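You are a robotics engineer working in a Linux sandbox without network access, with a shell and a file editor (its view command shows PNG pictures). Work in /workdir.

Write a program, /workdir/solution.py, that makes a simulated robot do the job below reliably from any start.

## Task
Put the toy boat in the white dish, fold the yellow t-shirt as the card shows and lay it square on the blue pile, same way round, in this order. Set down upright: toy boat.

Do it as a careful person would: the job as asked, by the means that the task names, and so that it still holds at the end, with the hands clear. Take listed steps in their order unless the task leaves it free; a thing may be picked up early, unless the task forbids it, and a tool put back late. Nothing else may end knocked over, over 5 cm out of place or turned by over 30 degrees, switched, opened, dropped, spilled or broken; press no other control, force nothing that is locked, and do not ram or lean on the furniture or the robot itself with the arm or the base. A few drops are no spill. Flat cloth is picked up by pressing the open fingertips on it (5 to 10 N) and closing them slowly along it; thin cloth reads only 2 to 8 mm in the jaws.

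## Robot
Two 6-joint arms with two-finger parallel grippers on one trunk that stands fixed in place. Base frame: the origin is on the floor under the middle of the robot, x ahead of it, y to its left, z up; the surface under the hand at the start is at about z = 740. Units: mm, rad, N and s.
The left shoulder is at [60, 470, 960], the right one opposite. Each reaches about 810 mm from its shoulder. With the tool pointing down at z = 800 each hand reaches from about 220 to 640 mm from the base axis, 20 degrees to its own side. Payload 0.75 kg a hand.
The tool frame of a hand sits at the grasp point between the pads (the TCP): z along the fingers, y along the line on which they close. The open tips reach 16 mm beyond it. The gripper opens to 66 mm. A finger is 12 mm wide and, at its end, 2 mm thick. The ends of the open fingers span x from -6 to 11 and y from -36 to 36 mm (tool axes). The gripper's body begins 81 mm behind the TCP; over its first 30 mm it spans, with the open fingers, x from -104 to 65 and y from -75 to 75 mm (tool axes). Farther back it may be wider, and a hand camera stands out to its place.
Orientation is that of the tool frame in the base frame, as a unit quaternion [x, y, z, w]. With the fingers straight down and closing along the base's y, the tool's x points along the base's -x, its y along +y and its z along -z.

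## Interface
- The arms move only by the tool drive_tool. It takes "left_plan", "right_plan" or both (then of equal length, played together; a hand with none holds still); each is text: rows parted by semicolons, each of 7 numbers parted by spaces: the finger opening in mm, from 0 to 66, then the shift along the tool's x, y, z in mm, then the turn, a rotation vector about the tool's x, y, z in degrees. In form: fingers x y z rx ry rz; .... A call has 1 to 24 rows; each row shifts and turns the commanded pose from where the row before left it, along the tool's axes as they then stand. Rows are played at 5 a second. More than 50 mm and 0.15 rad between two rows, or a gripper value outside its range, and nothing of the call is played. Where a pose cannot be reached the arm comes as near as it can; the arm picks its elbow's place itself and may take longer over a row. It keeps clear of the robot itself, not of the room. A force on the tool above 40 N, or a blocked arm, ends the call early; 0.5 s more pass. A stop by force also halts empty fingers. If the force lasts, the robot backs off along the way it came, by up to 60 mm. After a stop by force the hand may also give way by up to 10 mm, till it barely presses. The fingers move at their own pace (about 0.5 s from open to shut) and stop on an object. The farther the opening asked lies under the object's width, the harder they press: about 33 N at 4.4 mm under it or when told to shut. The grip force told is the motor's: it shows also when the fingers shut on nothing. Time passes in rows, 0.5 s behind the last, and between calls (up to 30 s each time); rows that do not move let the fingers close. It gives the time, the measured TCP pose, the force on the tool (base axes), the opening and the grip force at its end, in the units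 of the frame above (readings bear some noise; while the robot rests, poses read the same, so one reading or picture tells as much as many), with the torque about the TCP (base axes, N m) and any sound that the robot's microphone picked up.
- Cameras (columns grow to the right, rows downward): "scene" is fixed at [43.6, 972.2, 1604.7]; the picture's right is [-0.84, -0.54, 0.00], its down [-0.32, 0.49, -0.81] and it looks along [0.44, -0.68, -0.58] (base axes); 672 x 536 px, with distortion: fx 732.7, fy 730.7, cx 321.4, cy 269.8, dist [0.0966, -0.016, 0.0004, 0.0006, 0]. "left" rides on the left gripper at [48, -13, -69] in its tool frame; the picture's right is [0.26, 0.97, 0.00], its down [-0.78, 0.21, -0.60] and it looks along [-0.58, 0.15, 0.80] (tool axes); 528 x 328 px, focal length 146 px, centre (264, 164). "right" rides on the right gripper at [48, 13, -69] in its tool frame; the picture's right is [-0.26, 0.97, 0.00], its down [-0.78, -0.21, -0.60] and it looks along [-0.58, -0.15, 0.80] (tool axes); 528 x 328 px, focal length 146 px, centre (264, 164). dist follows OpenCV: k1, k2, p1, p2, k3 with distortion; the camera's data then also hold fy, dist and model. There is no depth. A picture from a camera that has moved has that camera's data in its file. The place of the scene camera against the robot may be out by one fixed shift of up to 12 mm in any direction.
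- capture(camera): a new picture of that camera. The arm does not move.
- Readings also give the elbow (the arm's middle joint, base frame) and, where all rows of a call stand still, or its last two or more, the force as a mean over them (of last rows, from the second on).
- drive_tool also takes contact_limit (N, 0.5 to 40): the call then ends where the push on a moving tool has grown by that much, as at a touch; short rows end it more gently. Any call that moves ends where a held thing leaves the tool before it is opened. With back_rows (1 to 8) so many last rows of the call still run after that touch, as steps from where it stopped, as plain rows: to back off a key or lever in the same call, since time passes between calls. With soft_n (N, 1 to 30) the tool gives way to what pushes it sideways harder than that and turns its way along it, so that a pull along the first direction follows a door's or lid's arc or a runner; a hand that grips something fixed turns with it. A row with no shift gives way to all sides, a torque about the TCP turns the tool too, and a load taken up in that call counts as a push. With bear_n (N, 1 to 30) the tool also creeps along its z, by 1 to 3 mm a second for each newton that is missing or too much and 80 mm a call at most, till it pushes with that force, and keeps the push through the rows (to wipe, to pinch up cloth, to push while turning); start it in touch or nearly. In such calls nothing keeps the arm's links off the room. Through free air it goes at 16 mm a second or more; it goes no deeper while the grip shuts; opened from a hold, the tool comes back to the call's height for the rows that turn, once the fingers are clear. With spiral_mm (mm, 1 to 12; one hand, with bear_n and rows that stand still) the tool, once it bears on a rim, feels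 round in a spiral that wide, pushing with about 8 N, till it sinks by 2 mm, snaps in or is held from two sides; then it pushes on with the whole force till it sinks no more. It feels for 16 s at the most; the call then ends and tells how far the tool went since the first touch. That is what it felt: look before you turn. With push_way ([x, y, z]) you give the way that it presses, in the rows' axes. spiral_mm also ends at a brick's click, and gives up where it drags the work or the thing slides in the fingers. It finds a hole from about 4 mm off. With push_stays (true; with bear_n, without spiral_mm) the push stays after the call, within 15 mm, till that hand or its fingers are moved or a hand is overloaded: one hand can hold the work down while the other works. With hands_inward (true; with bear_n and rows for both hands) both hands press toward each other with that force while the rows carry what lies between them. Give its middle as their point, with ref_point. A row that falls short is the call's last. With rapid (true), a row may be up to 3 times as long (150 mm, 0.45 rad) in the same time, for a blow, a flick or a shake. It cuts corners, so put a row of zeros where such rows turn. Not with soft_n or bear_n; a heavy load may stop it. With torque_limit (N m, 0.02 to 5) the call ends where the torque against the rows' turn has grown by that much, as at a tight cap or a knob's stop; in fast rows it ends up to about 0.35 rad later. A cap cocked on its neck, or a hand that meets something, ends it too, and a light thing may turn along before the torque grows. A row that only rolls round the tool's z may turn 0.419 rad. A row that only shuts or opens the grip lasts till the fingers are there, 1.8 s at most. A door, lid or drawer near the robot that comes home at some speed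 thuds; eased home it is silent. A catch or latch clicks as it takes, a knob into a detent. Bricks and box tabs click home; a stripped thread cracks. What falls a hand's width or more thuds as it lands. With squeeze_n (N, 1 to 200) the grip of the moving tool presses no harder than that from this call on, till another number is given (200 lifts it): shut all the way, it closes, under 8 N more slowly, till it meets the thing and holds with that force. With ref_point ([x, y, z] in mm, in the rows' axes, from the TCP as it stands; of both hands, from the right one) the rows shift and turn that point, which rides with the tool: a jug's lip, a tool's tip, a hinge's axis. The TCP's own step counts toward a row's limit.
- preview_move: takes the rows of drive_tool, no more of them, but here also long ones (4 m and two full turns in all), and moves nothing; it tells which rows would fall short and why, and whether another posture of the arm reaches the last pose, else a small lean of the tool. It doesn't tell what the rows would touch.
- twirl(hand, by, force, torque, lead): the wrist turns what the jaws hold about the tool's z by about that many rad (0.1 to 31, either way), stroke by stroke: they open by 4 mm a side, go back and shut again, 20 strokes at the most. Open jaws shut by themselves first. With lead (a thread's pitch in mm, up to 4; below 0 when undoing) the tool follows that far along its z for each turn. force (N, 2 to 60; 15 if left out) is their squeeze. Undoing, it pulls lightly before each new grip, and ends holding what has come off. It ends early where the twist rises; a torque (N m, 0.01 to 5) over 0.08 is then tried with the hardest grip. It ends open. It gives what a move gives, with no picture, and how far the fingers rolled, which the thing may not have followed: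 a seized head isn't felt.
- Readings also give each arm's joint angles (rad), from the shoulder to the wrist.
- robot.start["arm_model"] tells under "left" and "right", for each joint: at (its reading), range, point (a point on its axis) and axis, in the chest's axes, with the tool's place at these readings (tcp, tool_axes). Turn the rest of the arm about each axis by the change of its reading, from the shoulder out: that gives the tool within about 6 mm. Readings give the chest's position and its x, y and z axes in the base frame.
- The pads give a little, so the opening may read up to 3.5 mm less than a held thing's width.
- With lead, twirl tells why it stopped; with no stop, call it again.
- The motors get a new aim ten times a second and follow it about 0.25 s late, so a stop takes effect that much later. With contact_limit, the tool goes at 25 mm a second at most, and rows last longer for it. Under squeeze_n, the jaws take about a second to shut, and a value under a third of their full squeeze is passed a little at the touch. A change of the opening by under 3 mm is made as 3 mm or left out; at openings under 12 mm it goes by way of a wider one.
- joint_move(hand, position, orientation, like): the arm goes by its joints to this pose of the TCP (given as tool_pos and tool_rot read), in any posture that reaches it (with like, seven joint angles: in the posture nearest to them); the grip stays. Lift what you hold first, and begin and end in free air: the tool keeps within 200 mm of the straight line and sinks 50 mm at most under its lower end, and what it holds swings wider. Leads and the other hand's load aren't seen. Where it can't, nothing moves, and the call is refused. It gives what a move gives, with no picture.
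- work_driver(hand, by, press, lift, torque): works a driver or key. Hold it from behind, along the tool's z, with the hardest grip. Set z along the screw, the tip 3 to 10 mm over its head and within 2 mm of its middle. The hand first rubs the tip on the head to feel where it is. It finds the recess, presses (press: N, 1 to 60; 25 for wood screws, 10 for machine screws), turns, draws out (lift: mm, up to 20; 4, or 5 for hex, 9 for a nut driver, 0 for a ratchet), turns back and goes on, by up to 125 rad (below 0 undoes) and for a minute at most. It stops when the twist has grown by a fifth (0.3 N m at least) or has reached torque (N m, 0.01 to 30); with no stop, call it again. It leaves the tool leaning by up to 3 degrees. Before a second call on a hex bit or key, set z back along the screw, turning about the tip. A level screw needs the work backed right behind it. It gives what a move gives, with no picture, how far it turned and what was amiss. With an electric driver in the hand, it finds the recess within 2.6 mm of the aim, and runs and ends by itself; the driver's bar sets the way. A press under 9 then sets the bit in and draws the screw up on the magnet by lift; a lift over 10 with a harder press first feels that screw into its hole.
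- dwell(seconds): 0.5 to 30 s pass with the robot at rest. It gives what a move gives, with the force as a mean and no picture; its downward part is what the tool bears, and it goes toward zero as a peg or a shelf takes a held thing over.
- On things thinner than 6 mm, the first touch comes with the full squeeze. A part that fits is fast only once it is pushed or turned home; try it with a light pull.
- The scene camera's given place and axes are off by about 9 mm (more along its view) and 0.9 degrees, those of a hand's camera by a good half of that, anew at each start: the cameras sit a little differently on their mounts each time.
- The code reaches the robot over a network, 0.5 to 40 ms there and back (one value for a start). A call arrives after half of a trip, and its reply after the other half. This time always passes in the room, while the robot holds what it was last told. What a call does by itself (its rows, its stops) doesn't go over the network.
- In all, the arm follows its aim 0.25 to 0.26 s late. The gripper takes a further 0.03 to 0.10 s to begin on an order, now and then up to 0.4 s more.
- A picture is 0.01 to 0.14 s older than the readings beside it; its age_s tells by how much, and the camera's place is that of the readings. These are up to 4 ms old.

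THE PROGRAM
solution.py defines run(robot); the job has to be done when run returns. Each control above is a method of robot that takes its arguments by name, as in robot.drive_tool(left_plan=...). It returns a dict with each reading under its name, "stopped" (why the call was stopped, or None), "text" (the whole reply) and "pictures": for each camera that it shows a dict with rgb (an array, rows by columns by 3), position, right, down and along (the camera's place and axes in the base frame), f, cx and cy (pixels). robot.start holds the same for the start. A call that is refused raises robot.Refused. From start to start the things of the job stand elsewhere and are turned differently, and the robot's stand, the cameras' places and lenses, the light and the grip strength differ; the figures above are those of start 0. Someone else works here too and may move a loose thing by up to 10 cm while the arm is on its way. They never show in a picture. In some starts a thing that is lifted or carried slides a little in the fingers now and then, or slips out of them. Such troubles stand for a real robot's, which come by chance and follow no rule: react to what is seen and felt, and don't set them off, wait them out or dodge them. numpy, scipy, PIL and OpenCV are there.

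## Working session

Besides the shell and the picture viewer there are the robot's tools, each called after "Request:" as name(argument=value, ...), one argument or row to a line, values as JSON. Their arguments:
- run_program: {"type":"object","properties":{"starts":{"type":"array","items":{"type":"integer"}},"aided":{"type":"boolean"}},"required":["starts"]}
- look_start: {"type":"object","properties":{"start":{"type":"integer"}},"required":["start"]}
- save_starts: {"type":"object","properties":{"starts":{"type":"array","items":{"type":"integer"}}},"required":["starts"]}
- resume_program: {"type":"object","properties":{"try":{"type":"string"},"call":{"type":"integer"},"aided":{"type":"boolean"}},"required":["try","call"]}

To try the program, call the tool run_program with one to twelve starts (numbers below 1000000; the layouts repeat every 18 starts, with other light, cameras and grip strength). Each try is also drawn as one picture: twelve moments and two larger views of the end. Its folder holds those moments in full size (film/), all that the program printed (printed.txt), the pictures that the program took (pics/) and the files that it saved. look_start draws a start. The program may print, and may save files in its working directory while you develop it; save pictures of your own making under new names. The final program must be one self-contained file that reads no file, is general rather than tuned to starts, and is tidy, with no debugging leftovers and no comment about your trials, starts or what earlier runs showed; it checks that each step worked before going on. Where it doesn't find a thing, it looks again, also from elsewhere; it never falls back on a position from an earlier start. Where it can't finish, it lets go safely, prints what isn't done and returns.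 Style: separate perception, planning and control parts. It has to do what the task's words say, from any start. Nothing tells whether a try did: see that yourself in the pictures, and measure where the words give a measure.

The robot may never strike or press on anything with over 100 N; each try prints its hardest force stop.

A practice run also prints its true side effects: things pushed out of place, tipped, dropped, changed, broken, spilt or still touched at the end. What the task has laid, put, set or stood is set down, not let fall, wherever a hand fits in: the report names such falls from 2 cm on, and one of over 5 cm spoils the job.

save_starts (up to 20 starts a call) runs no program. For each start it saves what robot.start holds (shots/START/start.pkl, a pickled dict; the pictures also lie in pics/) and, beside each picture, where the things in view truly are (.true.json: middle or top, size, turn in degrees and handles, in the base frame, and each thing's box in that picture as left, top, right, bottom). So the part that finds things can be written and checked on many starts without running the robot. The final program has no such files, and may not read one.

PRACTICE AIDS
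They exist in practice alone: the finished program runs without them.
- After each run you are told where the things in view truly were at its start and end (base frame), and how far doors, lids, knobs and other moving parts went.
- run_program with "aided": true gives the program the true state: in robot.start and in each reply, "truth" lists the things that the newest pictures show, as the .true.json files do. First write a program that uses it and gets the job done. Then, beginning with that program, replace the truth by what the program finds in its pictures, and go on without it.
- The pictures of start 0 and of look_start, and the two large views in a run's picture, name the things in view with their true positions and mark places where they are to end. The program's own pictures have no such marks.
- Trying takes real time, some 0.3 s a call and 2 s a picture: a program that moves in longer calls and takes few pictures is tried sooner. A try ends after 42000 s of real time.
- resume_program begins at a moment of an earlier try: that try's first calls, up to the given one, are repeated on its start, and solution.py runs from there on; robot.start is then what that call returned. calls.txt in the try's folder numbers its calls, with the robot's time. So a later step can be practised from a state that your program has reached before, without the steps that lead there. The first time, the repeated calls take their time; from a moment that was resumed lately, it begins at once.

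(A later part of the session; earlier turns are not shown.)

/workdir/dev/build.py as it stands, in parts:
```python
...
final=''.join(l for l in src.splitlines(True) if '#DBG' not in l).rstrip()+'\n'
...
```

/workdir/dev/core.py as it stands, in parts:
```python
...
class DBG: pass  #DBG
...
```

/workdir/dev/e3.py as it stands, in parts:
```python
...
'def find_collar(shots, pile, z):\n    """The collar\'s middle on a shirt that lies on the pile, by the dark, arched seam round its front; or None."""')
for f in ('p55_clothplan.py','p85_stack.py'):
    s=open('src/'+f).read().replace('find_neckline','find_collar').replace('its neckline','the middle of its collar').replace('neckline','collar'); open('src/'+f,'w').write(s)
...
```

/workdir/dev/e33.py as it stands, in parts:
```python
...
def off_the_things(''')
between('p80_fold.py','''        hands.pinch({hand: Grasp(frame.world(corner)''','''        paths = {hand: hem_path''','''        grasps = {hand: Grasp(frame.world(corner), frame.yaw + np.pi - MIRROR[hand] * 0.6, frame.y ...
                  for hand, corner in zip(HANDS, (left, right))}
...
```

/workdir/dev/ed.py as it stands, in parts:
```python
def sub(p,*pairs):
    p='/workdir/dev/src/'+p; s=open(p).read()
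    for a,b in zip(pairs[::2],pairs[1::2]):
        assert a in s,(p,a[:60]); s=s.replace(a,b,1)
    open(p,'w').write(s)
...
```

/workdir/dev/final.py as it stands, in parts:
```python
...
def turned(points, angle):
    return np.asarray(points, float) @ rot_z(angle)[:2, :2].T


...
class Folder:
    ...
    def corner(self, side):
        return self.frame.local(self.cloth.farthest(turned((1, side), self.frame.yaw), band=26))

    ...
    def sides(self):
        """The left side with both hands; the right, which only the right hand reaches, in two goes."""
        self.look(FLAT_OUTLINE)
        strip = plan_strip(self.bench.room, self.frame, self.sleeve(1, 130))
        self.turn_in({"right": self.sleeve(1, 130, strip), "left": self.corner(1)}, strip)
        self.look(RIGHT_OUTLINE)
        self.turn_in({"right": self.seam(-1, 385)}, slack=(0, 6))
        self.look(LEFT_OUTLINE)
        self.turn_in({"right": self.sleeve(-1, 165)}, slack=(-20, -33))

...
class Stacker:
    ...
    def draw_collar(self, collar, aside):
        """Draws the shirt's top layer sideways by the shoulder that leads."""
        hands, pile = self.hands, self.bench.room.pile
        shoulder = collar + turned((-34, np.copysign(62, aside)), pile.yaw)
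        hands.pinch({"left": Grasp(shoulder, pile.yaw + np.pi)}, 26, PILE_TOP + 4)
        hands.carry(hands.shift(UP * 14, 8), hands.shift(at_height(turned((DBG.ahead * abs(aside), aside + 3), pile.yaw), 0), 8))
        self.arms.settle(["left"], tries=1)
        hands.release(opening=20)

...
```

```bash
cd /workdir/dev; cat src/p55_clothplan.py src/p70_cloth.py
```

```text
# ======================================================================================
# Planning: where the shirt is laid
# ======================================================================================

PINCH_REACH = 720.0
EDGE_INSET = 12.0
FOLD_AT = 218.0
PULL = 105.0
HEAP_AREA = 45000.0
ROUNDED_EDGE = np.array([5.0, 12.0])
NEAT_EDGE, NEAT_OVERHANG, NEAT_TURN = 25.0, 15.0, 0.16
SHIRT_FOOTPRINT = traced([(0, 52), (45, 135), (110, 222), (190, 195), (180, 158), (430, 156), (430, -156),
                          (180, -158), (190, -195), (110, -222), (45, -135), (0, -52)], 30)
STRIP_FOOTPRINT = traced([(15, 55), (45, 85), (430, 90), (440, 0), (430, -158), (45, -135), (15, -55)], 30)
STRIP_REACHES = [("left", (420, 70), 672), ("right", (420, -70), 695), ("right", (385, -146), 705)]


def spare_reach(hand, tips):
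    """How much farther from its shoulder the hand could bring its fingertips; less so close to the trunk."""
    tips = np.asarray(tips)
    height = tips[..., 2] - TABLE_Z
    most = np.interp(height, [0, 50, 160, 260, 360, 460, 520], [722, 752, 778, 778, 768, 740, 718])
    cramped = np.maximum(270 - 0.3 * height - tips[..., 0], 0) * (tips[..., 2] < TRUNK_TOP)
    return most - 1.7 * cramped - norm(tips[..., :2] - SHOULDER[hand][:2])


def shift_into_reach(tips):
    """The same small shift added to all of {hand: point}, so that the hands get there."""
    shift = np.zeros(3)
    for _ in range(20):
        for hand, tip in tips.items():
            spare = spare_reach(hand, tip + shift)
            shift[:2] -= 0.5 * min(spare, 0) * unit(spare_reach(hand, tip + shift + np.eye(2, 3)) - spare)
            shift[0] += max(215 - (tip + shift)[0], 0) * (tip[2] < TRUNK_TOP + 20)
    return {hand: tip + shift for hand, tip in tips.items()}


def free_table(room):
    """For each cell of the ROOM grid, how far cloth lying there is from harm."""
    return np.minimum.reduce([room.pile.distance(ROOM.xy), room.dish.distance(ROOM.xy) - 12,
                              room.card.distance(ROOM.xy) - 10, ROOM.depth(ROOM.fill(room.table)) + 30,
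                              ROOM.xy[..., 0] - TRUNK_FACE])


def margins(room, origins, yaw, footprint, reaches):
    """For each origin, the room to spare round a footprint and in the (hand, point, distance) reaches."""
    spare = [ROOM.sample(free_table(room), origins[:, None] + turned(footprint, yaw), -100.0).min(axis=1)]
    spare += [most - norm(origins + turned(point, yaw) - SHOULDER[hand][:2]) for hand, point, most in reaches]
    return -10 * np.logaddexp.reduce(-np.array(spare) / 10)


def best_frame(room, grid, yaws, footprint, reaches):
    """Of the frames with an origin on the grid and one of the yaws (degrees), the one with most to spare, and how much."""
    origins, yaws = grid.xy.reshape(-1, 2), np.radians(yaws)
    spare = np.array([margins(room, origins, yaw, footprint, reaches) for yaw in yaws])
    best_yaw, best_origin = np.unravel_index(spare.argmax(), spare.shape)
    print('best_frame', origins[best_origin], np.degrees(yaws[best_yaw]), spare.max())  #DBG
    return Frame(origins[best_origin], yaws[best_yaw]), spare.max()


def plan_open_lay(room):
    """Where a shirt that hangs from two tips first touches the table; it is laid from there along -u."""
    footprint = traced([(-350, 250), (-290, 250), (-240, 175), (-90, 175), (-90, -175), (-240, -175),
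                        (-290, -250), (-350, -250)], 30)
    return best_frame(room, Grid((480, -340), (660, 0), 10), np.arange(-15, 31, 5), footprint,
                      [("left", (0, 200), 735), ("right", (0, -200), 735),
                       ("left", (-110, 150), 690), ("right", (-110, -150), 690)])[0]


def plan_hem_swap(room):
    """Where the hem is put down so that either hand reaches either corner; u points away from the body."""
    footprint = traced([(20, 170), (20, -170), (-250, -170), (-250, 170), (20, 170)], 30)
    return best_frame(room, Grid((340, -140), (460, 60), 10), np.arange(70, 101, 5), footprint,
                      [(hand, (0, v), PINCH_REACH) for hand in HANDS for v in (-150, 150)] + [("left", (-180, 150), 750)])[0]


def plan_sleeve_grasps(cloth, room, outward, hung_upright, luck):
    """The two tips of the cloth that are likeliest its sleeves: sharp, far apart and away from the hem.

    A heap's largest lobe is rather the collar. Laid down, a shirt has what hung lowest farthest `outward`:
    the hem if it `hung_upright`, or lies long and ends broad; else a sleeve. `luck` varies the choice.
    """
    tips, hem, ahead = cloth.tips(0.06), cloth.stitched_edge(), cloth.points @ outward
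    if len(tips) < 2:
        return None
    points = np.array([tip for tip, _, _ in tips])
    worth = np.array([450 * sharpness + luck() for _, _, sharpness in tips])
    share = (points @ outward - ahead.min()) / np.ptp(ahead)
    if CLOTH.area(cloth.mask) < HEAP_AREA:
        worth[np.argmin([np.sum(norm(cloth.points - point) < 100) for point in points])] -= 125
    elif hung_upright:
        worth += np.interp(share, [0, 0.3, 0.55, 0.72], [0, 130, 130, -400])
    else:
        breadth = np.ptp(cloth.points[ahead > ahead.max() - 60] @ left_of(outward))
        worth += share * (520 - np.interp(np.ptp(ahead), [250, 350], [0, 450]) - np.interp(breadth, [130, 210], [0, 270]))
        if len(hem):
            worth += np.interp(len(hem), [15, 45], [0, 1.6]) * np.minimum(cKDTree(hem).query(points)[0], 200)

    def score(pair):
        left, right = points[list(pair)]
        return worth[list(pair)].sum() + norm(left - right) + 0.1 * (left - right)[1]

    for pair in sorted(itertools.permutations(range(len(tips)), 2), key=score, reverse=True):
        grasps = {hand: off_the_things(room, Grasp(points[k] + direction(tips[k][1]) * 16, tips[k][1]))
                  for hand, k in zip(HANDS, pair)}
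        if None not in grasps.values() and takeable(room, grasps):
            return grasps
    return None


def plan_hem_grasps(cloth, room, frame, face_up):
    """The hem's corners, each for the hand that has to hold it if the shirt is to be laid face down; or None."""
    corners = {}
    for hand in HANDS:
        side = MIRROR[hand] if face_up else -MIRROR[hand]
        outward = frame.yaw + side * np.pi / 4
        gap = norm(cloth.points - frame.world((LENGTH, side * HALF_WIDTH)))
        if gap.min() > 90:
            return None
        corners[hand] = Grasp(cloth.farthest(direction(outward), gap < gap.min() + 72, 24), outward + np.pi)
    grasps = {hand: off_the_things(room, corner) for hand, corner in corners.items()}
    plausible = 1.6 * HALF_WIDTH < norm(corners["left"].point - corners["right"].point) < 2.08 * HALF_WIDTH
    return grasps if plausible and None not in grasps.values() else None


def takeable(room, grasps):
    """Whether both hands can pinch at their grasps at once, without crossing."""
    apart = grasps["left"].point - grasps["right"].point
    return (all(norm(grasp.point - SHOULDER[hand][:2]) < PINCH_REACH for hand, grasp in grasps.items())
            and apart[1] > -80 and norm(apart) > 140 and pinch_poses(room, grasps, TABLE_Z) is not None)


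def fold_line(u):
    """How far from the shirt's middle its sides are folded in. The hem's half is narrower, to stay hidden."""
    return np.interp(u, [150, 420], [93, 80])


def folded_in(point):
    """Where a pinched point of the shirt's side has to be taken, with what the pinch and the bend use up."""
    u, v = point
    return np.array([u - 2, np.sign(v) * (fold_line(u) - 26 - 0.44 * (abs(v) - fold_line(u)))])


def plan_strip(room, frame, sleeve):
    """Where to draw the shirt by its left side, so that both hands reach what the later folds need.

    A long pull is best, as it unrolls a right sleeve that lies tucked under.
    """
    shifts = Grid((-40, 0), (70, 150), 5).xy.reshape(-1, 2)
    best, best_score = frame, -np.inf
    for turn in np.radians(np.arange(-6, 11, 2)):
        pulls = shifts[(np.abs(shifts[:, 0]) <= 10 + 0.6 * shifts[:, 1]) & (shifts[:, 1] + turn * LENGTH >= 0)]
        origins, yaw = frame.world(pulls), frame.yaw + turn
        hem_down = spare_reach("left", at_height(origins + turned((40, 66), yaw), TABLE_Z + 44))
        off_dish = room.dish.distance(origins[:, None] + turned(SIDE_SEAM + (20, 0), yaw)).min(axis=1) - 8
        off_trunk = [(origins[:, 0] - 235) / 3, (origins[:, 0] + turned(sleeve, yaw)[0] - 212) / 1.5]
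        spares = [margins(room, origins, yaw, STRIP_FOOTPRINT, STRIP_REACHES), hem_down / 2, off_dish, *off_trunk]
        score = np.minimum(spares, 0).sum(axis=0) - np.abs(pulls - (0, PULL)) @ (0.05, 0.2) - 40 * abs(turn)
        if score.max() > best_score:
            best, best_score = Frame(origins[score.argmax()], yaw), score.max()
    print('strip', frame, frame.local(best.centre), round(np.degrees(best.yaw - frame.yaw)), round(best_score))  #DBG
    return best


def hem_path(frame, tip, yaw):
    """Points that take a pinched corner of the hem over toward the collar.

    Jaws that close across the strip leave a loop of slack, so such a hand stops earlier.
    """
    start, v = frame.local(tip)
    end = 2 * (FOLD_AT + 16 + 30 * np.cos(yaw - frame.yaw) ** 2) - start
    share, heights = np.array([0.04, 0.2, 0.45, 0.68, 0.88, 1.0]), np.array([30, 80, 112, 112, 76, 44])
    return np.column_stack([frame.world([(start + (end - start) * t, v) for t in share]), TABLE_Z + heights])


def plan_fold_grasps(cloth, package):
    """Where the hands take the package by its fold: near enough to the sides to catch the flaps as well."""
    local, grasps = package.local(cloth.points), {}
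    for hand in HANDS:
        side = -MIRROR[hand]
        v = side * (np.percentile(side * local[np.abs(local[:, 0] - package.size[0] / 2 + 45) < 15, 1], 99) - 23)
        u = local[np.abs(local[:, 1] - v) < 8, 0].max() - 19
        grasps[hand] = Grasp(package.world((u, v)), package.yaw + np.pi, package.yaw - side * np.pi / 2)
    return grasps


def laying_paths(collar, holds):
    """For each hand, the (u, v, height) on the pile that lay the package down taut, collar first.

    It hangs from `holds`, {hand: point}, with the collar straight under their middle.
    """
    frame = Frame(collar, heading(sum(holds.values()) / 2 - collar))
    grips = {hand: frame.local(point) + (6, -4 * MIRROR[hand]) for hand, point in holds.items()}
    far_end = 55 + np.mean([length for length, _ in grips.values()]) / 2
    paths = {}
    for hand, (length, v) in grips.items():
        first, last = far_end - 9, far_end - length
        paths[hand] = np.array([(first + 6, v, length + 36), (first, v, length + 4), ((first + last) / 2, v, length / 2 + 12),
                                (last + 16, v, 44), (last, v, 20)])
    return paths


def over_pile(pile, points):
    return np.concatenate([pile.world(points[..., :2]), PILE_TOP + points[..., 2:]], axis=-1)


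def plan_pile_place(pile, paths):
    """The pile, shifted to its right as far as it takes for both hands to follow their paths over it."""
    for aside in np.arange(0.0, 240.0, 4.0):
        place = pile._replace(centre=pile.world((0, -aside)))
        if all(spare_reach(hand, over_pile(place, path)).min() >= 0 for hand, path in paths.items()):
            return place
    raise Trouble("the pile is out of reach")


def pushing_poses(pile, place):
    """First and last pose of two spread fingertips that push the pile sideways to a place, and square with it."""
    way = np.sign(pile.local(place.centre)[1])
    axes = tool_axes(place.yaw - np.pi / 2, -0.35 * way)
    touch = -way * (place.size[1] / 2 + 11)
    return [tip_pose(at_height(point, TABLE_Z + 13), axes)
            for point in (pile.world((4, touch - 26 * way)), place.world((4, touch + 4 * way)))]


def worst_flaw(cloth, collar, pile):
    """What is least neat about a shirt on the pile: (its share of what the task allows, what it is)."""
    package = folded_box(cloth.mask, pile.yaw)
    target = Box(pile.world((3, 0)), pile.yaw, pile.size + ROUNDED_EDGE)
    edges = target.distance(along_sides(package, 0).mean(axis=0))
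    sides = cloth.depth(target.world([(u, side * target.size[1] / 2) for u in range(-70, 61, 10) for side in (1, -1)]))
    front_up = collar is not None and len(cloth.emblem) > 20 and package.local(cloth.emblem)[:, 0].mean() < 0
    off_middle = abs((collar - package.centre) @ left_of(direction(pile.yaw))) if front_up else np.inf
    flaws = [(np.abs(package.size - target.size).max() / NEAT_EDGE, "it is not the size of the others"),
             (max(*np.abs(edges), *sides, *(-0.6 * sides)) / NEAT_EDGE, "its edges are not on the pile's"),
             (abs(package.yaw - pile.yaw) / NEAT_TURN, "it doesn't lie square on the pile"),
             (package.distance(cloth.points).max() / NEAT_OVERHANG, "something sticks out"),
             (off_middle / NEAT_EDGE, "its collar doesn't show in the middle")]
    print('  size', package.size - target.size, 'edges', edges, 'sides', sides.min(), sides.max(), 'neck', collar is not None and package.local(collar), np.array([f[0] * 100 for f in flaws]))  #DBG
    return max(flaws)


def plan_flat_lay(room):
    """The shirt's frame for folding: the hands must reach its hem, also once it has been drawn to the left."""
    def plan(pull):
        offset = pull * direction(1.3)
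        return best_frame(room, Grid((200, -420), (330, -200), 6), np.arange(16, 44, 3),
                          np.vstack([SHIRT_FOOTPRINT, STRIP_FOOTPRINT + offset]),
                          [("left", (10, 146), 725), ("left", (415, 140), PINCH_REACH), ("right", (420, -146), PINCH_REACH)]
                          + [(hand, offset + point, most + 25) for hand, point, most in STRIP_REACHES])

    return max(map(plan, (110, 80, 50)), key=lambda option: min(option[1], 5))[0]


# ======================================================================================
# The job: handling cloth
# ======================================================================================

MIDDLE = np.array([400.0, -120.0])
EMPTY, THIN_PINCH = 0.85, 1.5


class ClothHands:
    """Pinches, carries and lets go of cloth with one hand or both.

    `tips` and `axes` hold where the last planned leg leaves each hand that grips the cloth.
    """

    def __init__(self, bench):
        self.bench, self.arms = bench, bench.arms
        self.tips, self.axes = {}, {}

    def _press_and_shut(self, poses, opening, firmly, spared):
        """Presses the open fingertips on the cloth and shuts them; leaning ones slide ahead as they press.

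        The hands follow the closing jaws, so that these draw in no cloth from the `spared` direction.
        """
        arms = self.arms
        poses = {hand: moved(pose, at_height(pose.R[:, 2], 0) * -15) for hand, pose in poses.items()}
        self.bench.travel({h: moved(pose, UP * 45) for h, pose in poses.items()}, dict.fromkeys(poses, opening))
        arms.move(Leg({h: moved(pose, UP * 16) for h, pose in poses.items()}, step=15))
        if any(arms.tip(hand)[2] > tip_of(pose)[2] + 32 for hand, pose in poses.items()):
            raise Mishap("something is in the fingers' way")
        arms.settle(list(poses), tries=1)
        arms.move(Leg({h: moved(pose, -UP * 2) for h, pose in poses.items()}, step=9))
        arms.move(Leg(grips=dict.fromkeys(poses, opening), rows=4), bear_n=10.0 if firmly else 7.0)
        t0 = arms.time  #DBG
        steps = np.linspace(opening, SHUT, int(np.ceil(opening / (6 if firmly else 9))) + 1)[1:]
        easing = 0.4 if firmly else 1.1
        follow = {h: at_height(spared, 0) * abs(pose.R[:2, 1] @ spared) / 2 for h, pose in poses.items()}
        arms.move(*(Leg({h: moved(pose, UP * (easing * k - 1) + follow[h] * (opening - grip)) for h, pose in poses.items()},
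                        dict.fromkeys(poses, grip)) for k, grip in enumerate([*steps, SHUT])))
        print('  shut %.1f' % (arms.time - t0), *[(h, arms.opening[h], arms.robot.last[h + '_grasp_force'], tip_of(poses[h]), arms.tip(h) - tip_of(poses[h]), round(np.degrees(yaw_of(poses[h].R))), round(np.degrees(np.arccos(-poses[h].R[2, 2])))) for h in poses], 'FIRM' * firmly)  #DBG
        for hand in poses:
            arms.book_creep(hand)
            self.tips[hand], self.axes[hand] = tip_of(arms.goal[hand]), arms.goal[hand].R
        self.bench.busy = set(self.tips)

    def _pinch_poses(self, grasps, z):
        """Poses for both hands, or for one at a time where the grasps lie close; then the first leans out of the way."""
        room = self.bench.room
        poses = pinch_poses(room, grasps, z, {hand: self.arms.goal[hand] for hand in self.tips})
        if poses is None and all(pinch_choices(room, hand, grasp, z) for hand, grasp in grasps.items()):
            if not self.tips:
                return pinch_poses(room, {"right": grasps["right"]}, z)
            (holder,), (grasp,) = self.tips, grasps.values()
            self.axes[holder] = leaned(self.arms.goal[holder], 0.55, heading(grasp.point - self.tips[holder][:2])).R
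            self.carry(self.shift(UP * 20, 15))
            poses = pinch_poses(room, grasps, z, {holder: self.arms.goal[holder]})
        if poses is None:
            raise Mishap("the cloth is out of reach")
        return poses

    def pinch(self, grasps, opening=32.0, z=TABLE_Z, spared=(0, 0)):
        """Pinches up cloth with each hand at its grasp; one that stays empty tries harder, and a little farther in."""
        misses = {hand: 0 for hand in grasps if hand not in self.tips}
        while misses:
            if max(misses.values()) > 2:
                raise Mishap("the fingers don't catch the cloth")
            poses = self._pinch_poses({hand: inside(grasps[hand], 11.0 * count, (0.0, 0.5, -0.5)[count])
                                       for hand, count in misses.items()}, z)
            count = max(misses[hand] for hand in poses)
            self._press_and_shut(poses, min(opening + 11.0 * count, OPEN), count > 0, spared)
            self.release([hand for hand in poses if self.arms.opening[hand] < THIN_PINCH])
            misses = {hand: count + (hand in poses) for hand, count in misses.items() if hand not in self.tips}

    def leg(self, tips, step=30.0):
        """Takes the fingertips straight to {hand: point}."""
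        self.tips.update(tips)
        return [Leg({hand: tip_pose(tip, self.axes[hand]) for hand, tip in tips.items()}, step=step)]

    def shift(self, by, step=30.0):
        return self.leg({hand: tip + by for hand, tip in self.tips.items()}, step)

    def span(self):
        return norm(self.tips["left"] - self.tips["right"])

    def lift_apart(self, height, span):
        """Raises both hands and draws them at least `span` apart."""
        out = unit(self.tips["left"] - self.tips["right"]) * max(span - self.span(), 0) / 2
        return self.leg(shift_into_reach({hand: tip + UP * height - MIRROR[hand] * out for hand, tip in self.tips.items()}))

    def arc(self, ends, heights):
        """Takes the fingertips to {hand: point} on half an ellipse each, as a page is turned."""
        starts, legs = {hand: self.tips[hand] for hand in ends}, []
        self.axes = {hand: tool_axes(yaw_of(self.axes[hand])) for hand in ends}
        for angle in np.linspace(0, np.pi, 7)[1:]:
            share, tips = (1 - np.cos(angle)) / 2, {}
            for hand, start in starts.items():
                z = np.interp(angle, [0, np.pi / 2], [TABLE_Z + 5, ends[hand][2]]) + heights[hand] * np.sin(angle)
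                tips[hand] = at_height(start * (1 - share) + ends[hand] * share, max(z, start[2]) if share < 0.6 else z)
            legs += self.leg(tips, 22)
        return legs

    def pair(self, frame, u, span, z, step, upright=False):
        """Takes both hands to either side of a frame's axis, turning them about their middle."""
        middle, apart = (self.tips["left"] + self.tips["right"]) / 2, self.tips["left"] - self.tips["right"]
        turn = wrap(frame.yaw + np.pi / 2 - heading(apart))
        pieces, most_twist, legs = int(abs(turn) / 0.35) + 1, 0.9 if upright else 1.45, []
        for t in np.arange(1, pieces + 1) / pieces:
            half = at_height(direction(heading(apart) + turn * t), 0) * (norm(apart) * (1 - t) + span * t) / 2
            centre = middle * (1 - t) + at_height(frame.world((u, 0)), z) * t
            tips = shift_into_reach({"left": centre + half, "right": centre - half})
            for hand in HANDS:
                twist = wrap(yaw_of(self.axes[hand]) - azimuth(hand, tips[hand]))
                axes = rot_z(np.clip(twist + turn / pieces, -most_twist, most_twist) - twist) @ self.axes[hand]
                self.axes[hand] = tool_axes(yaw_of(axes)) if upright else axes
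            legs += self.leg(tips, step)
        return legs

    def carry(self, *ways):
        """Plays lists of legs and checks that the cloth is still held."""
        if not self.arms.move(*itertools.chain(*ways)) or any(self.arms.opening[hand] < EMPTY for hand in self.tips):
            raise Mishap("the cloth slipped or the move was cut short")

    def release(self, hands=None, opening=28.0, away={}):
        """Opens the fingers and lifts them off, first a little way aside if `away` says so."""
        arms, hands = self.arms, list(self.tips) if hands is None else hands
        if not hands:
            return
        aside = {hand: moved(arms.goal[hand], at_height(away.get(hand, (0, 0)), 0)) for hand in hands}
        arms.move(Leg(grips=dict.fromkeys(hands, opening)), Leg(),
                  *(Leg({hand: moved(aside[hand], UP * rise) for hand in hands}, step=step) for rise, step in ((6, 15), (70, 32))))
        for hand in hands:
            del self.tips[hand]
        self.bench.busy = set(self.tips)

    def true_up(self):
        """Works off each hand's sag and their common drift, but not the cloth's pull between them; gives what it added."""
        wanted = dict(self.tips)
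        for _ in range(3):
            off = {hand: self.arms.tip(hand) - tip for hand, tip in wanted.items()}
            print('  true up', off)  #DBG
            drift = sum(off.values()) / 2
            if norm(drift[:2]) < 3 and abs((off["left"] - off["right"])[2]) < 2.5:
                break
            self.carry(self.leg({hand: self.tips[hand] - at_height(drift, off[hand][2]) for hand in wanted}))
        return {hand: self.tips[hand] - tip for hand, tip in wanted.items()}

    def put_down(self):
        """Lets go of whatever is held; cloth that hangs is first lowered onto the middle of the table."""
        arms = self.arms
        holding = [hand for hand in self.tips if arms.opening[hand] > EMPTY and arms.tip(hand)[2] > TABLE_Z + 130]
        if holding:
            hand = max(holding, key=arms.opening.get)
            if other(hand) in self.tips:
                self.release([other(hand)])
            self.bench.travel({other(hand): parked(other(hand))})
            self.axes[hand] = tool_axes(azimuth(hand, MIDDLE))
            arms.move(*self.leg({hand: at_height(MIDDLE + (0, -60), max(arms.tip(hand)[2], TABLE_Z + 300))}),
                      *self.leg({hand: at_height(MIDDLE + (0, 60), TABLE_Z + 50)}))
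        self.release()
```

```bash
cd /workdir/dev; cat src/p60_job.py; cat build.py; cat exp.py
```

```text
# ======================================================================================
# The job: looking round
# ======================================================================================

# x, distance to the hand's own side, z, then yaw, lean and its azimuth in degrees inward
SURVEY_VIEWS = [(330, 170, 1090, 0, 8, 0), (400, 170, 1090, 10, 35, 10), (340, 160, 960, -30, 35, -5),
                (460, 190, 970, 45, 25, 50), (400, 320, 1100, 55, 35, 60), (310, 290, 990, 85, 25, 40),
                (400, 350, 950, 15, 35, 45), (340, 410, 1110, 0, 15, 0), (450, 250, 1060, -25, 25, 10),
                (250, 170, 1070, 10, 0, 0)]
SURVEY_SHIFTS = [(0, 0, 0), (35, 50, 30), (20, -50, 60)]
TRAVEL_STEP = 75.0


def survey_pose(hand, view):
    x, side, z, *angles = view
    yaw, lean, toward = np.radians(angles)
    return Pose(np.array([x, -MIRROR[hand] * side, z], float),
                tool_axes(MIRROR[hand] * yaw, lean, MIRROR[hand] * toward))


def parked(hand):
    return survey_pose(hand, (330, 370, 1000, 15, 0, 0))


class Bench:
    """The robot at its table: arms, cameras and what stands where."""

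    def __init__(self, robot):
        self.arms = Arms(robot)
        self.eyes = self.room = None
        self.busy = set()

    def survey(self):
        """Calibrates arms and cameras on a round of pictures, and finds the things in them."""
        arms = self.arms
        for hand in HANDS:
            arms.anchor(hand, survey_pose(hand, SURVEY_VIEWS[0]))
        for shift in SURVEY_SHIFTS:
            shots = []
            for view in SURVEY_VIEWS:
                arms.go({hand: moved(survey_pose(hand, view), np.array(shift)) for hand in HANDS})
                shots += [arms.capture(hand) for hand in HANDS]
            matches = Matches(shots)
            errors, agreeing = calibrate(matches)
            if agreeing >= 200:
                arms.set_offsets({hand: errors[hand][:6] for hand in HANDS})
                self.eyes = Eyes(arms, shots, errors)
                self.dump = (shots, errors, matches.points())  #DBG
                self.room = find_room(shots, matches.points())
                if self.room is not None:
                    return shots
        raise Trouble("the table, the card, the pile or the dish can't be made out")

    def travel(self, poses, grips={}):
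        """Takes empty hands to new poses, high enough over the things; the other hand makes room."""
        arms, poses = self.arms, dict(poses)
        for hand in list(poses):
            if other(hand) not in set(poses) | self.busy and norm(arms.goal[other(hand)].p - poses[hand].p) < 420:
                poses[other(hand)] = parked(other(hand))
        for hand in arms.adrift & set(poses):
            arms.move(Leg({hand: moved(arms.goal[hand], UP * max(TABLE_Z + 150 - arms.goal[hand].p[2], 0))}))
            arms.anchor(hand, arms.goal[hand])
        try:
            self._hop(poses, grips)
        except OutOfReach:
            self._hop({hand: parked(hand) for hand in poses}, {})
            self._hop(poses, grips)

    def _hop(self, poses, grips):
        arms, legs = self.arms, []
        for share in (0.15, 0.85):
            via = {}
            for hand, pose in poses.items():
                between = blend(arms.goal[hand], pose, share)
                floor = TABLE_Z + min(125, 30 + 0.6 * norm((pose.p - arms.goal[hand].p)[:2]))
                via[hand] = moved(between, UP * max(floor - between.p[2], 0))
            legs.append(Leg(via, grips if share > 0.5 else {}, TRAVEL_STEP))
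        arms.move(*legs, Leg(poses, step=40), Leg())

    def look(self, targets, distance, yaw=None):
        """One picture for each hand and its target."""
        self.travel({hand: view_pose(hand, target, distance, yaw) for hand, target in targets.items()},
                    dict.fromkeys(targets, OPEN))
        return [self.eyes.shoot(hand) for hand in targets]

    def withdraw(self):
        self.travel({hand: parked(hand) for hand in HANDS}, dict.fromkeys(HANDS, OPEN))


# ======================================================================================
# The job: the boat
# ======================================================================================

SEARCH_SPOTS = [(450, -250), (450, 0), (450, 250), (560, -350), (600, -100), (600, 200), (300, -150), (400, -500)]


class BoatJob:
    """Stands the boat in the dish; where one hand can't reach both, the other takes over on the way."""

    def __init__(self, bench, shots):
        self.bench, self.arms = bench, bench.arms
        self.shirt = find_yellow(shots, bench.room, TABLE_Z + 25)
        boat = find_boat(shots, BENCH)
        self.near = boat.centre if boat else np.array(SEARCH_SPOTS[0])
        self.nudged = self.stood = False

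    def locate(self, name, find, near, distance):
        """Measures a thing from close above; if it isn't near, looks all over the table for it."""
        spots, target, close = iter([near, *np.array(SEARCH_SPOTS)]), near, True
        for _ in range(14):
            shots = self.bench.look({nearest_hand(target): at_height(target, DECK_Z)}, distance if close else 380)
            thing = find(shots, Grid.around(target, 150, 1.25) if close else BENCH)
            if thing and close and norm(thing.centre - target) < 40:
                return thing
            target, close = thing.centre if thing else next(spots, None), thing is not None
            if target is None:
                break
        raise Trouble(f"the {name} can't be found")

    def locate_dish(self):
        room = self.bench.room
        dish = self.locate("dish", lambda shots, grid: find_dish(shots, grid, [room.card, room.pile]), room.dish.centre, 290)
        print('dish', dish, DBG.R.truth.get('white dish', {}).get('centre'))  #DBG
        self.bench.room = room._replace(dish=dish)

    def locate_boat(self):
        boat = self.locate("boat", find_boat, self.near, 220)
        print('boat', boat, DBG.R.truth.get('toy boat', {}).get('centre'))  #DBG
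        self.near = boat.centre
        return boat

    def nudge_dish(self, hand, first, last):
        arms = self.arms
        self.bench.travel({hand: moved(first, UP * 45)}, {hand: 30.0})
        if rim_shows(self.bench.eyes.shoot(hand), self.bench.room.dish):
            arms.move(Leg({hand: moved(first, UP * 8)}, {hand: SHUT}, step=12))
            arms.settle([hand])
            arms.move(Leg({hand: first}), Leg({hand: last}, step=7))
            print('nudged', tip_of(first), tip_of(last), arms.tip(hand) - tip_of(last), arms.force[hand])  #DBG
            arms.move(Leg({hand: moved(blend(last, first, 0.4), UP * 50)}, step=15))
            self.nudged = True

    def take(self, hand, pose, opening):
        arms = self.arms
        self.bench.travel({hand: moved(pose, UP * 40)}, {hand: opening})
        if not arms.move(Leg({hand: moved(pose, UP * 6)}, step=12)):
            raise Mishap("something is in the fingers' way")
        arms.settle([hand])
        arms.move(Leg({hand: pose}), Leg(grips={hand: SHUT}), squeeze_n=20)
        print('grip', arms.opening[hand], arms.tip(hand) - tip_of(pose))  #DBG
        if not 12 < arms.opening[hand] < 38:
            raise Mishap("the fingers missed the boat")

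    def bring(self, hand, start, end):
        """Carries the boat low over the table, to just above where it is to stand."""
        route = low_route(tip_of(start)[:2], tip_of(end)[:2], obstacle_heights(self.bench.room, self.shirt))
        joints = np.linspace(inverse(hand, start), inverse(hand, end), len(route))
        ground = min(tip_of(start)[2], tip_of(end)[2]) + 2
        held = self.arms.move(*(Leg({hand: tip_pose([x, y, ground + lift], forward(hand, q).R)}, step=35)
                                for q, (x, y, lift) in zip(joints, route)), Leg())
        self.near = self.arms.tip(hand)[:2]
        if not held or self.arms.opening[hand] < 12:
            raise Mishap("the boat slipped or the move was cut short")

    def set_down(self, hand, pose):
        arms = self.arms
        arms.move(Leg({hand: moved(pose, UP * 12)}, step=20))
        arms.settle([hand])
        arms.move(Leg({hand: moved(pose, -UP * 2)}, step=7), Leg())
        print('down', arms.opening[hand], arms.tip(hand) - tip_of(pose), arms.force[hand])  #DBG

    def let_go(self, hand):
        """Opens the fingers, once whatever they still hold is down."""
        arms = self.arms
        if 12 < arms.opening[hand] < 45 and arms.tip(hand)[2] > TABLE_Z + 30:
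            arms.move(Leg({hand: moved(arms.goal[hand], UP * (TABLE_Z + 10 - arms.tip(hand)[2]))}, step=8), contact_limit=6)
        arms.move(Leg(grips={hand: 46.0}), Leg(), Leg({hand: moved(arms.goal[hand], UP * 70)}, step=25), squeeze_n=200)

    def carry(self, hand, take, stand, opening):
        dish = self.bench.room.dish
        self.stood = False
        self.take(hand, take, opening)
        self.bring(hand, take, stand)
        if dish.distance(tip_of(stand)) < 0 and not rim_shows(self.bench.eyes.shoot(hand), dish):
            print("The dish has been moved.")
            self.bring(hand, stand, take)
            stand = take
        self.set_down(hand, stand)
        self.stood = True

    def check(self):
        self.locate_dish()
        boat = self.locate_boat()
        if self.bench.room.dish.distance(boat.centre) > 0:
            raise Trouble("it is seen beside it")
        if not isinstance(boat, UprightBoat):
            raise Trouble("it looks tipped over")

    def run(self):
        """Goes on until the boat is seen in the dish; one that has slipped into it is stood there afresh."""
        for _ in range(10):
            self.locate_dish()
            boat, room = self.locate_boat(), self.bench.room
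            in_dish = room.dish.distance(boat.world(HULL_PLAN)).max() < 6
            if in_dish and (self.stood or plan_boat(room, self.shirt, boat) is None):
                return
            nudge = None if self.nudged or in_dish else plan_dish_nudge(room, self.shirt, boat)
            if nudge:
                self.nudge_dish(*nudge)
                continue
            plan = plan_boat(room, self.shirt, boat)
            if plan is None:
                raise Trouble("the boat or the dish is out of reach")
            try:
                self.carry(*plan)
            except Mishap as mishap:
                print("Trying again:", mishap)
            self.let_go(plan.hand)
        raise Trouble("the boat is not in the dish")


import glob,re,sys
src=''.join(open(f).read() for f in sorted(glob.glob('/workdir/dev/src/p*.py')))
open('/workdir/dev/core.py','w').write(src)
final=''.join(l for l in src.splitlines(True) if '#DBG' not in l).rstrip()+'\n'
open('/workdir/dev/final.py','w').write(final)
import sys; sys.path.insert(0,'/workdir/dev')
from harness import *
from core import *
from viz import *
import traceback,core
class _Room:
    def __new__(c,*a): return Room(*(a[:3]+a[-1:]))
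class _U(pickle.Unpickler):
    def find_class(s,m,n): return _Room if n=='Room' else super().find_class(m,n)
def unp(f): return _U(open(f,'rb')).load()
WORK=Grid((120,-460),(720,480),1.25)
def overview(B,R,tag,c=-140,z=745):
    S=[]
    for x in (250,490):
        S+=B.look({'left':np.array([x,c+150,z]),'right':np.array([x,c-150,z])},400,0.0)
    save(B,R,tag,S,z); return S
def save(B,R,tag,S,z=745):
    m,q=mosaic(S,WORK,z); im=top(m,scale=170); axes(im,WORK); t=R.truth.get('yellow t-shirt')
    if t:
        for i,p in enumerate(t['own_corners']): dot(im,WORK,p,t=str(i))
        dot(im,WORK,t['neck'],t='n')
    cv2.imwrite(f'm_{tag}.png',im)
    slim=[]
    for s in S:
        import copy; s=copy.copy(s); s.colour=s.colour.astype(np.float16); s.free=s.free.astype(np.float16); slim.append(s)
    pickle.dump((slim,t,B.room),open(f's_{tag}.pkl','wb'))
    R.say(tag,{k:v for k,v in (t or {}).items() if k not in('box','name','corners')})
def scene(R,tag):
    p=R.capture(camera='scene')['pictures']['scene']; cv2.imwrite(f'v_{tag}.png',np.asarray(p['rgb'])[...,::-1])
def prefix(robot,boat=True):
    R=Spy(robot); B=Bench(R); S=B.survey(); pickle.dump(B.dump+(R.truth,),open('survey.pkl','wb')); R.say('surveyed')
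    pickle.dump((B.eyes.errors,B.eyes.free,B.eyes.tint,B.room),open('bench.pkl','wb'))
    if boat:
        try: BoatJob(B,S).run()
        except Exception: traceback.print_exc(file=sys.stdout)
        R.say('boat done',R.truth.get('toy boat'))
    return R,B,S
def keys(R):
    t=R.truth['yellow t-shirt']; return np.array(t['own_corners']),np.array(t['neck']),np.array(t['centre'])

def resumed(robot,src):
    R=Spy(robot); R.start=R.dwell(seconds=0.5); B=Bench(R)
    E,free,tint,B.room=unp(f'/workdir/runs/{src}/bench.pkl'); pickle.dump((E,free,tint,B.room),open('bench.pkl','wb'))
    B.arms.set_offsets({h:E[h][:6] for h in HANDS}); ey=Eyes.__new__(Eyes); ey.arms,ey.errors,ey.free,ey.tint=B.arms,E,free,tint; B.eyes=ey
    R.capture(camera='left'); R.capture(camera='right')
    return R,B,ClothHands(B)
def two(x,y,s,z): return {'left':np.array([x,y+s/2,z],float),'right':np.array([x,y-s/2,z],float)}
def arc(C,ends,height,step=22,n=6,zend=752):
    t=C.tips(); L=[]
    for a in np.linspace(0,np.pi,n+1)[1:]:
        L.append(C.leg({h:at_height(t[h][:2]+(ends[h][:2]-t[h][:2])*(1-np.cos(a))/2,745+(zend-745)*min(1,2*a/np.pi)+(height[h] if isinstance(height,dict) else height)*np.sin(a)) for h in ends},step))
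    return L
def near(B,R,tag,p=(400,-150),hand='right'):
    S=B.look({hand:np.array([p[0]-110,p[1],745.])},400,0.0)+B.look({hand:np.array([p[0]+110,p[1],745.])},400,0.0); save(B,R,tag,S); return S
def ymask(S,grid=WORK,z=748):
    m,q=mosaic(S,grid,z); return ndimage.binary_fill_holes(largest(grid.closed(grid.opened(is_yellow(m)&(q>0),3),4)))
def one(B,R,tag,p,d=330,hand='right',z=748):
    S=B.look({hand:at_height(p,745.)},d,0.0); save(B,R,tag,S,z); return S
V=lambda *a: np.array(a,float)
RUN=int(os.getcwd().split('/')[-1].split('_')[0]) if '_start' in os.getcwd() else 0
def show(R,tag,cl,S,B,marks=(),lines=()):
    G=Grid((120,-520),(720,420),1.5) if 'pile' not in tag and len(tag)!=2 else Grid(B.room.pile.centre-(160,250),B.room.pile.centre+(160,250),0.8); m,q=mosaic(S,G,cl.z if hasattr(cl,'z') else 750); im=top(m,scale=170); axes(im,G); t=R.truth.get('yellow t-shirt')
    if t:
        for i,p in enumerate(t['own_corners']): dot(im,G,p,t=str(i))
        dot(im,G,t['neck'],t='n')
    for p in marks: dot(im,G,p,(255,0,0),3)
    for L in lines:
        for p in L: dot(im,G,p,(0,150,0),1)
    cv2.imwrite(f'm_{tag}.png',im); import copy; slim=[]
    for s in S:
        s=copy.copy(s); s.colour=s.colour.astype(np.float16); s.free=s.free.astype(np.float16); slim.append(s)
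    pickle.dump((slim,t,B.room),open(f's_{tag}.pkl','wb'))
    R.say(tag,*[(t or {}).get(k) for k in('own_corners','neck','top_z')])
def load(f):
    S,t,room=unp(f'/workdir/runs/{f}.pkl')
    for s in S: s.colour=s.colour.astype(np.float32); s.free=s.free.astype(np.float32)
    return S,t,room

def hook(R,B):
    n=[0]
    def sh(tag,cl,marks=(),lines=()):
        n[0]+=1; show(R,f'{n[0]:02d}{tag}',cl,cl.shots,B,marks,lines)
    def sc(tag):
        n[0]+=1; scene(R,f'{n[0]:02d}{tag}'); t=R.truth.get('yellow t-shirt') or {}
        R.say(tag,t.get('own_corners'),t.get('neck'),*[B.arms.tip(h) for h in HANDS],list(B.arms.opening.values()))
    def hs(tag):
        S=[B.eyes.shoot(h) for h in HANDS]; pickle.dump((S,R.truth.get('yellow t-shirt'),B.room),open(f'h_{tag}.pkl','wb'))
    DBG.show=sh; DBG.scene=sc; DBG.R=R; DBG.hands=hs
def stereo(R,B,tag='st'):
    p=B.room.pile; S=[]
    for u,v,dyaw in ((-70,60,0),(-70,-60,0),(0,0,0),(-110,0,0)):
        S+=B.look({'left':at_height(p.world((u,v)),800.)},290,p.yaw+dyaw)
    show(R,tag,None,S,B); R.say('pile',R.truth.get('folded blue t-shirt'))

def whole(robot,attempts=1,variant=None,stop=None,force=(),real=1e9):
    R=Spy(robot); R.limit=real; n=[0]
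    def judge(share,flaw):
        n[0]+=1; R.say('JUDGE',n[0],round(share,2),flaw)
        if n[0]>=attempts: core.PATIENCE_S=1.
        return 9. if n[0]==1 and R.no in force else share
    DBG.judge=judge; DBG.R=R; DBG.variant=R.no%3 if variant is None else variant; DBG.lift_first=R.no%2
    def surveyed():
        B=DBG.bench; hook(R,B); pickle.dump((B.eyes.errors,B.eyes.free,B.eyes.tint,B.room),open('bench.pkl','wb')); R.say('surveyed',B.room.pile,R.truth.get('folded blue t-shirt'))
    DBG.surveyed=surveyed; DBG.trace=lambda: traceback.print_exc(file=sys.stdout)
    if stop: core.fold_and_stack=stop
    try: core.run(R)
    except Exception: traceback.print_exc(file=sys.stdout)
    try:
        B=DBG.bench
        if not stop: stereo(R,B); B.withdraw()
    except Exception: traceback.print_exc(file=sys.stdout)
    R.say('end',R.truth.get('toy boat'))

def letgo(K,pile):
    hands,arms=K.hands,K.arms; g=dict(arms.goal)
    def at(u,z): return {h:moved(g[h],at_height(turned((u,0),pile.yaw),z)) for h in HANDS}
    room=min(tip_of(g[h])[0] for h in HANDS)-212
    if DBG.variant==1: arms.move(Leg(grips=dict.fromkeys(HANDS,24.)),Leg(),Leg(at(-14,6),step=15),Leg(at(-min(45,room),9),step=15))
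    else: arms.move(Leg(grips=dict.fromkeys(HANDS,24.)),Leg(),Leg(at(-20,2),dict.fromkeys(HANDS,60.),step=10),Leg(at(-min(30,room),10),step=10))
    hands.release(opening=arms.grip['left'])
def after(K):
    B,arms,R=K.bench,K.arms,DBG.R; p=B.room.pile; ax=tool_axes(p.yaw)
    P=lambda u,v,z: {'left':tip_pose(at_height(p.world((u,v)),PILE_TOP+z),ax)}
    stereo(R,B,'sa')
    B.travel(P(0,40,80),{'left':40.})
    for u in (10,-35,-80):
        for v in (40,-40):
            arms.move(Leg(P(u,v,60)),Leg(P(u,v,8),step=20),Leg()); print('pat',p.local(arms.tip('left'))-(u,v),arms.tip('left')[2]-PILE_TOP,arms.force['left'])
            arms.move(Leg(P(u,v,60),step=30))
    stereo(R,B,'sb')
    B.travel(P(-20,35,80),{'left':50.})
    for v in (38,-38):
        end=max(-122,214-p.centre[0]+10)
        arms.move(Leg(P(-45,v,60)),Leg(P(-45,v,25),step=20),Leg(P(end,v,25),step=12),Leg()); print('stroke',p.local(arms.tip('left')),arms.tip('left')[2]-PILE_TOP)
        arms.move(Leg(P(end,v,65),step=30))
    stereo(R,B,'sc')
DBG.letgo=letgo; DBG.after=after

def trial(K,c):
    DBG.ahead=(0,-0.4,0.3)[DBG.R.no%3]
    if getattr(K,'tried',0) or not DBG.trial or c is None: return
    K.tried=1; v=K.bench.room.pile.local(c)[1]; print('TRIAL',v,DBG.ahead); K.draw_collar(c,-np.copysign(21,v)); return True
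def _round(S):
    S.n=getattr(S,'n',0)+1
    if S.n>DBG.rounds: raise Trouble('dev round limit')
DBG.neaten=trial; DBG.trial=False; DBG.round=_round; DBG.rounds=99
def states(pat=''):
    import glob,re
    for f in sorted(glob.glob('/workdir/dev/st/*.pkl')):
        k=os.path.basename(f)[:-4].replace('+','/')
        if re.search(pat,k): yield k,unp(f)
```

```bash
cd /workdir/dev; cat t78.py; python3 t78.py 2>&1 | tail -40
```

```text
import glob,re,numpy as np,sys
np.set_printoptions(precision=0,suppress=True,linewidth=200)
num=lambda s: np.array(re.findall(r'-?\d+\.?\d*(?:e-?\d+)?',s.replace('float64','')),float)
R=[]
for f in sorted(glob.glob('../runs/03[3-6]*/out.txt')):
    fr=[];first=False
    for l in open(f):
        if re.match(r'\[.*?\] \d\dflat',l): fr=[];ti=[];tr=0
        elif l.startswith('frame'): fr.append(num(l))
        elif l.startswith('turn in'): ti.append(num(l))
        elif l.startswith('trim'): tr+=1
        elif l.startswith('package'): pk=num(l); first=True
        elif l.startswith('  size') and first:
            first=False; e=fr[-1][4:].reshape(-1,3); e1=fr[1][4:].reshape(-1,3); s=num(l)
            R.append([ti[0][0],ti[0][1],e1[1:5,1].mean(),e[1:5,1].mean(),e[1:5,2].mean(),e[5:9,1].mean(),e[5:9,2].mean(),tr,pk[4],s[1]]); print(f[8:-8].ljust(13),np.array(R[-1]))
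R=np.array(R); print('su sv L1 L R Lh Rh trims pkw sv'); print(R.mean(0),R.std(0)); print(np.corrcoef(R.T)[-1]*100,np.corrcoef(R.T)[2]*100)
034_start98   [114. 183.  80.  89.  96.  85.  83.   0. 195.  10.]
035_start108  [106. 230.  95.  91.  91.  90.  90.   0. 205.  11.]
035_start108  [126. 210. 101.  99. 102.  85.  87.   0. 205.   5.]
035_start110  [106. 227.  71.  79.  92.  85.  76.   0. 178. -12.]
035_start110  [108. 184.  72.  78.  93.  82.  80.   0. 186.  -9.]
035_start111  [138. 220.  68.  73.  85.  84.  73.   0. 170. -24.]
035_start113  [113. 189.  86.  84.  93.  74.  83.   0. 187.  -2.]
035_start115  [110. 225.  92.  94. 103.  87.  83.   0. 201.  -5.]
035_start116  [107. 220.  80.  79.  91.  84.  83.   0. 179.  -5.]
035_start117  [115. 230.  93.  83.  89.  78.  83.   0. 192.  -0.]
035_start117  [121. 180.  86.  86.  91.  82.  83.   0. 194.   0.]
035_start118  [116. 226.  90.  91.  94.  90.  87.   0. 190.  -4.]
035_start118  [116. 221.  97.  94.  92.  87.  88.   0. 196.  13.]
035_start121  [112. 216. 105. 100.  93.  84.  84.   1. 207.  13.]
035_start125  [105. 223.  76.  84.  98.  84.  80.   0. 204.  -6.]
036_start126  [110. 228.  84.  90.  92.  85.  79.   0. 186.  -3.]
036_start126  [106. 182.  74.  84.  91.  84.  81.   0. 182. -12.]
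036_start127  [125. 189.  89.  92.  96.  85.  81.   0. 192.  -3.]
036_start127  [126. 187.  76.  80.  92.  82.  79.   0. 178. -18.]
036_start128  [110. 231.  72.  86.  90.  84.  82.   0. 180.  -6.]
036_start128  [133. 207.  86.  92.  96.  87.  83.   0. 199.  -6.]
036_start130  [125. 167.  63.  80.  94.  85.  75.   0. 195.  13.]
036_start131  [115. 222.  94.  91.  90.  85.  84.   0. 196.  -2.]
036_start131  [130. 192.  92.  93. 105.  94.  95.   1. 203.   9.]
036_start132  [122. 223.  88.  93.  93.  86.  83.   0. 197.  -1.]
036_start132  [132. 144. 102.  93.  97.  89.  92.   0. 198.   5.]
036_start133  [107. 225.  80.  89.  94.  92.  87.   0. 192.   4.]
036_start137  [111. 226.  75.  80.  90.  84.  85.   0. 182.   9.]
036_start137  [112. 196.  88.  90.  90.  86.  84.   0. 181.  -6.]
036_start138  [137. 196. 106.  93.  90.  84.  86.   0. 194.   9.]
036_start138  [126. 184.  93.  97.  96.  88.  89.   0. 200.   9.]
036_start140  [116. 231.  85.  90.  92.  84.  77.   0. 191. -20.]
036_start140  [119. 223.  82.  84.  89.  89.  87.   0. 190. -22.]
036_start141  [110. 228.  92.  96.  92.  88.  83.   0. 194.  -3.]
036_start141  [125. 167.  94.  93.  92.  83.  84.   0. 192.   2.]
036_start142  [110. 228.  70.  84.  92.  85.  76.   0. 178. -17.]
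036_start142  [138. 183.  79.  86.  94.  85.  85.   0. 185. -10.]
su sv L1 L R Lh Rh trims pkw sv
[118. 209.  85.  88.  92.  85.  83.   0. 191.  -2.] [11. 21. 10.  6.  4.  3.  5.  0.  8.  9.]
[  3. -13.  52.  53.  16.  12.  44.  25.  63. 100.] [ 14.   4. 100.  75.  13.  14.  50.  22.  64.  52.]
```

```bash
cd /workdir/dev; cat > /tmp/e1.py <<'EOF'
from ed import *
sub('p85_stack.py',"turned((DBG.ahead * abs(aside), aside + 3), pile.yaw)","turned((0.2 * abs(aside), aside + 3), pile.yaw)")
sub('p80_fold.py','''"left": self.corner(1)}, strip)''','''"left": self.corner(1)}, strip, slack=(0, -12))''')
EOF
PYTHONPATH=. python3 /tmp/e1.py; python3 build.py; grep -n DBG final.py; wc final.py
cat > lint.py <<'EOF'
import ast,sys,collections,builtins
src=open('/workdir/dev/final.py').read(); t=ast.parse(src)
names=collections.Counter(); attrs=collections.Counter(); stored=collections.Counter()
for n in ast.walk(t):
    if isinstance(n,ast.Name) and isinstance(n.ctx,ast.Load): names[n.id]+=1
    if isinstance(n,ast.Attribute): (attrs if isinstance(n.ctx,ast.Load) else stored)[n.attr]+=1
top=set()
for n in t.body:
    if isinstance(n,(ast.FunctionDef,ast.ClassDef)):
        top.add(n.name)
        if isinstance(n,ast.ClassDef):
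            for m in n.body:
                if isinstance(m,ast.FunctionDef) and not attrs[m.name] and not m.name.startswith('__'): print('unused method',n.name,m.name)
    elif isinstance(n,ast.Assign):
        for x in ast.walk(n):
            if isinstance(x,ast.Name) and isinstance(x.ctx,ast.Store) and x.id[0].isupper(): top.add(x.id)
    elif isinstance(n,(ast.Import,ast.ImportFrom)):
        for a in n.names: top.add(a.asname or a.name)
for k in sorted(top):
    if not names[k] and k!='run': print('unused',k)
for k in stored:
    if not attrs[k]: print('attr never read',k)
for f in ast.walk(t):
    if isinstance(f,ast.FunctionDef):
        st={x.id for x in ast.walk(f) if isinstance(x,ast.Name) and isinstance(x.ctx,ast.Store)}|{a.arg for a in f.args.args}
        ld={x.id for x in ast.walk(f) if isinstance(x,ast.Name) and isinstance(x.ctx,ast.Load)}
        for k in st-ld-{'_','self','cls'}: print('unused local',f.name,k)
import symtable
def walk(s):
    for y in s.get_symbols():
        if y.is_global() and y.is_referenced() and y.get_name() not in top and not hasattr(builtins,y.get_name()): print('undefined',s.get_name(),y.get_name())
    for c in s.get_children(): walk(c)
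walk(symtable.symtable(src,'f','exec'))
L=[len(l) for l in src.splitlines()]; print('longest',max(L),'over120',sum(x>120 for x in L),'over130',sum(x>130 for x in L))
EOF
python3 lint.py; timeout 500 python3 t14.py 1 2>&1 | tail -20
```

```text
  2395  13413 115869 final.py
unused method Shot on_plane
undefined top u
longest 135 over120 35 over130 5
0 [ 221.4 -217.8] 31 t 303 held 75 near 21 6.3  off 130 [-172, 0] q5 2.35
1 [ 229.6 -227.4] 31 t 302 held 76 near 15 5.8  off 46 [-92, 0] q5 2.25
2 [ 228.7 -244.7] 30 t 299 held 75 near 15 5.2  off 22 [-64, 0] q5 2.28
3 [ 224.6 -259.4] 34 t 292 held 77 near 12 5.3  off 0 [-50, 0] q5 2.60
4 [ 197.4 -246.3] 29 t 268 held 75 near 14 5.3  off 0 [] q5 2.37
5 [ 230.4 -230.4] 31 t 302 held 77 near 14 5.6  off 70 [-120, 0] q5 2.27
6 [ 234.7 -249.6] 31 t 290 held 77 near 14 5.0  off 0 [-26, 0] q5 2.42
7 [ 231.3 -226.5] 29 t 305 held 76 near 14 5.4  off 110 [-160, 0] q5 2.36
8 [ 228.3 -218.5] 29 t 307 held 76 near 15 5.5  off 170 [-216, 0] q5 2.36
9 [ 229.8 -236.9] 30 t 302 held 75 near 14 4.9  off 90 [-136, 0] q5 2.27
10 [ 230.3 -220.3] 29 t 303 held 76 near 15 5.5  off 94 [-136, 0] q5 2.23
11 [ 226.4 -230.7] 33 t 303 held 77 near 15 5.6  off 78 [-124, 0] q5 2.26
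12 [ 220.7 -241.3] 31 t 291 held 77 near 14 5.3  off 0 [-46, 0] q5 2.60
13 [ 234.3 -239.3] 30 t 302 held 76 near 15 5.0  off 38 [-84, 0] q5 2.26
15 [ 227.4 -224. ] 31 t 304 held 77 near 16 5.9  off 74 [-124, 0] q5 2.34
16 [ 211.1 -212.3] 27 t 303 held 76 near 15 5.8  off 82 [-124, 0] q5 2.27
17 [ 233.1 -230.5] 32 t 303 held 76 near 15 5.8  off 122 [-164, 0] q5 2.24
14 [ 236.8 -245.1] 32 t 268 held 76 near 16 5.1  off 0 [] q5 2.36
```

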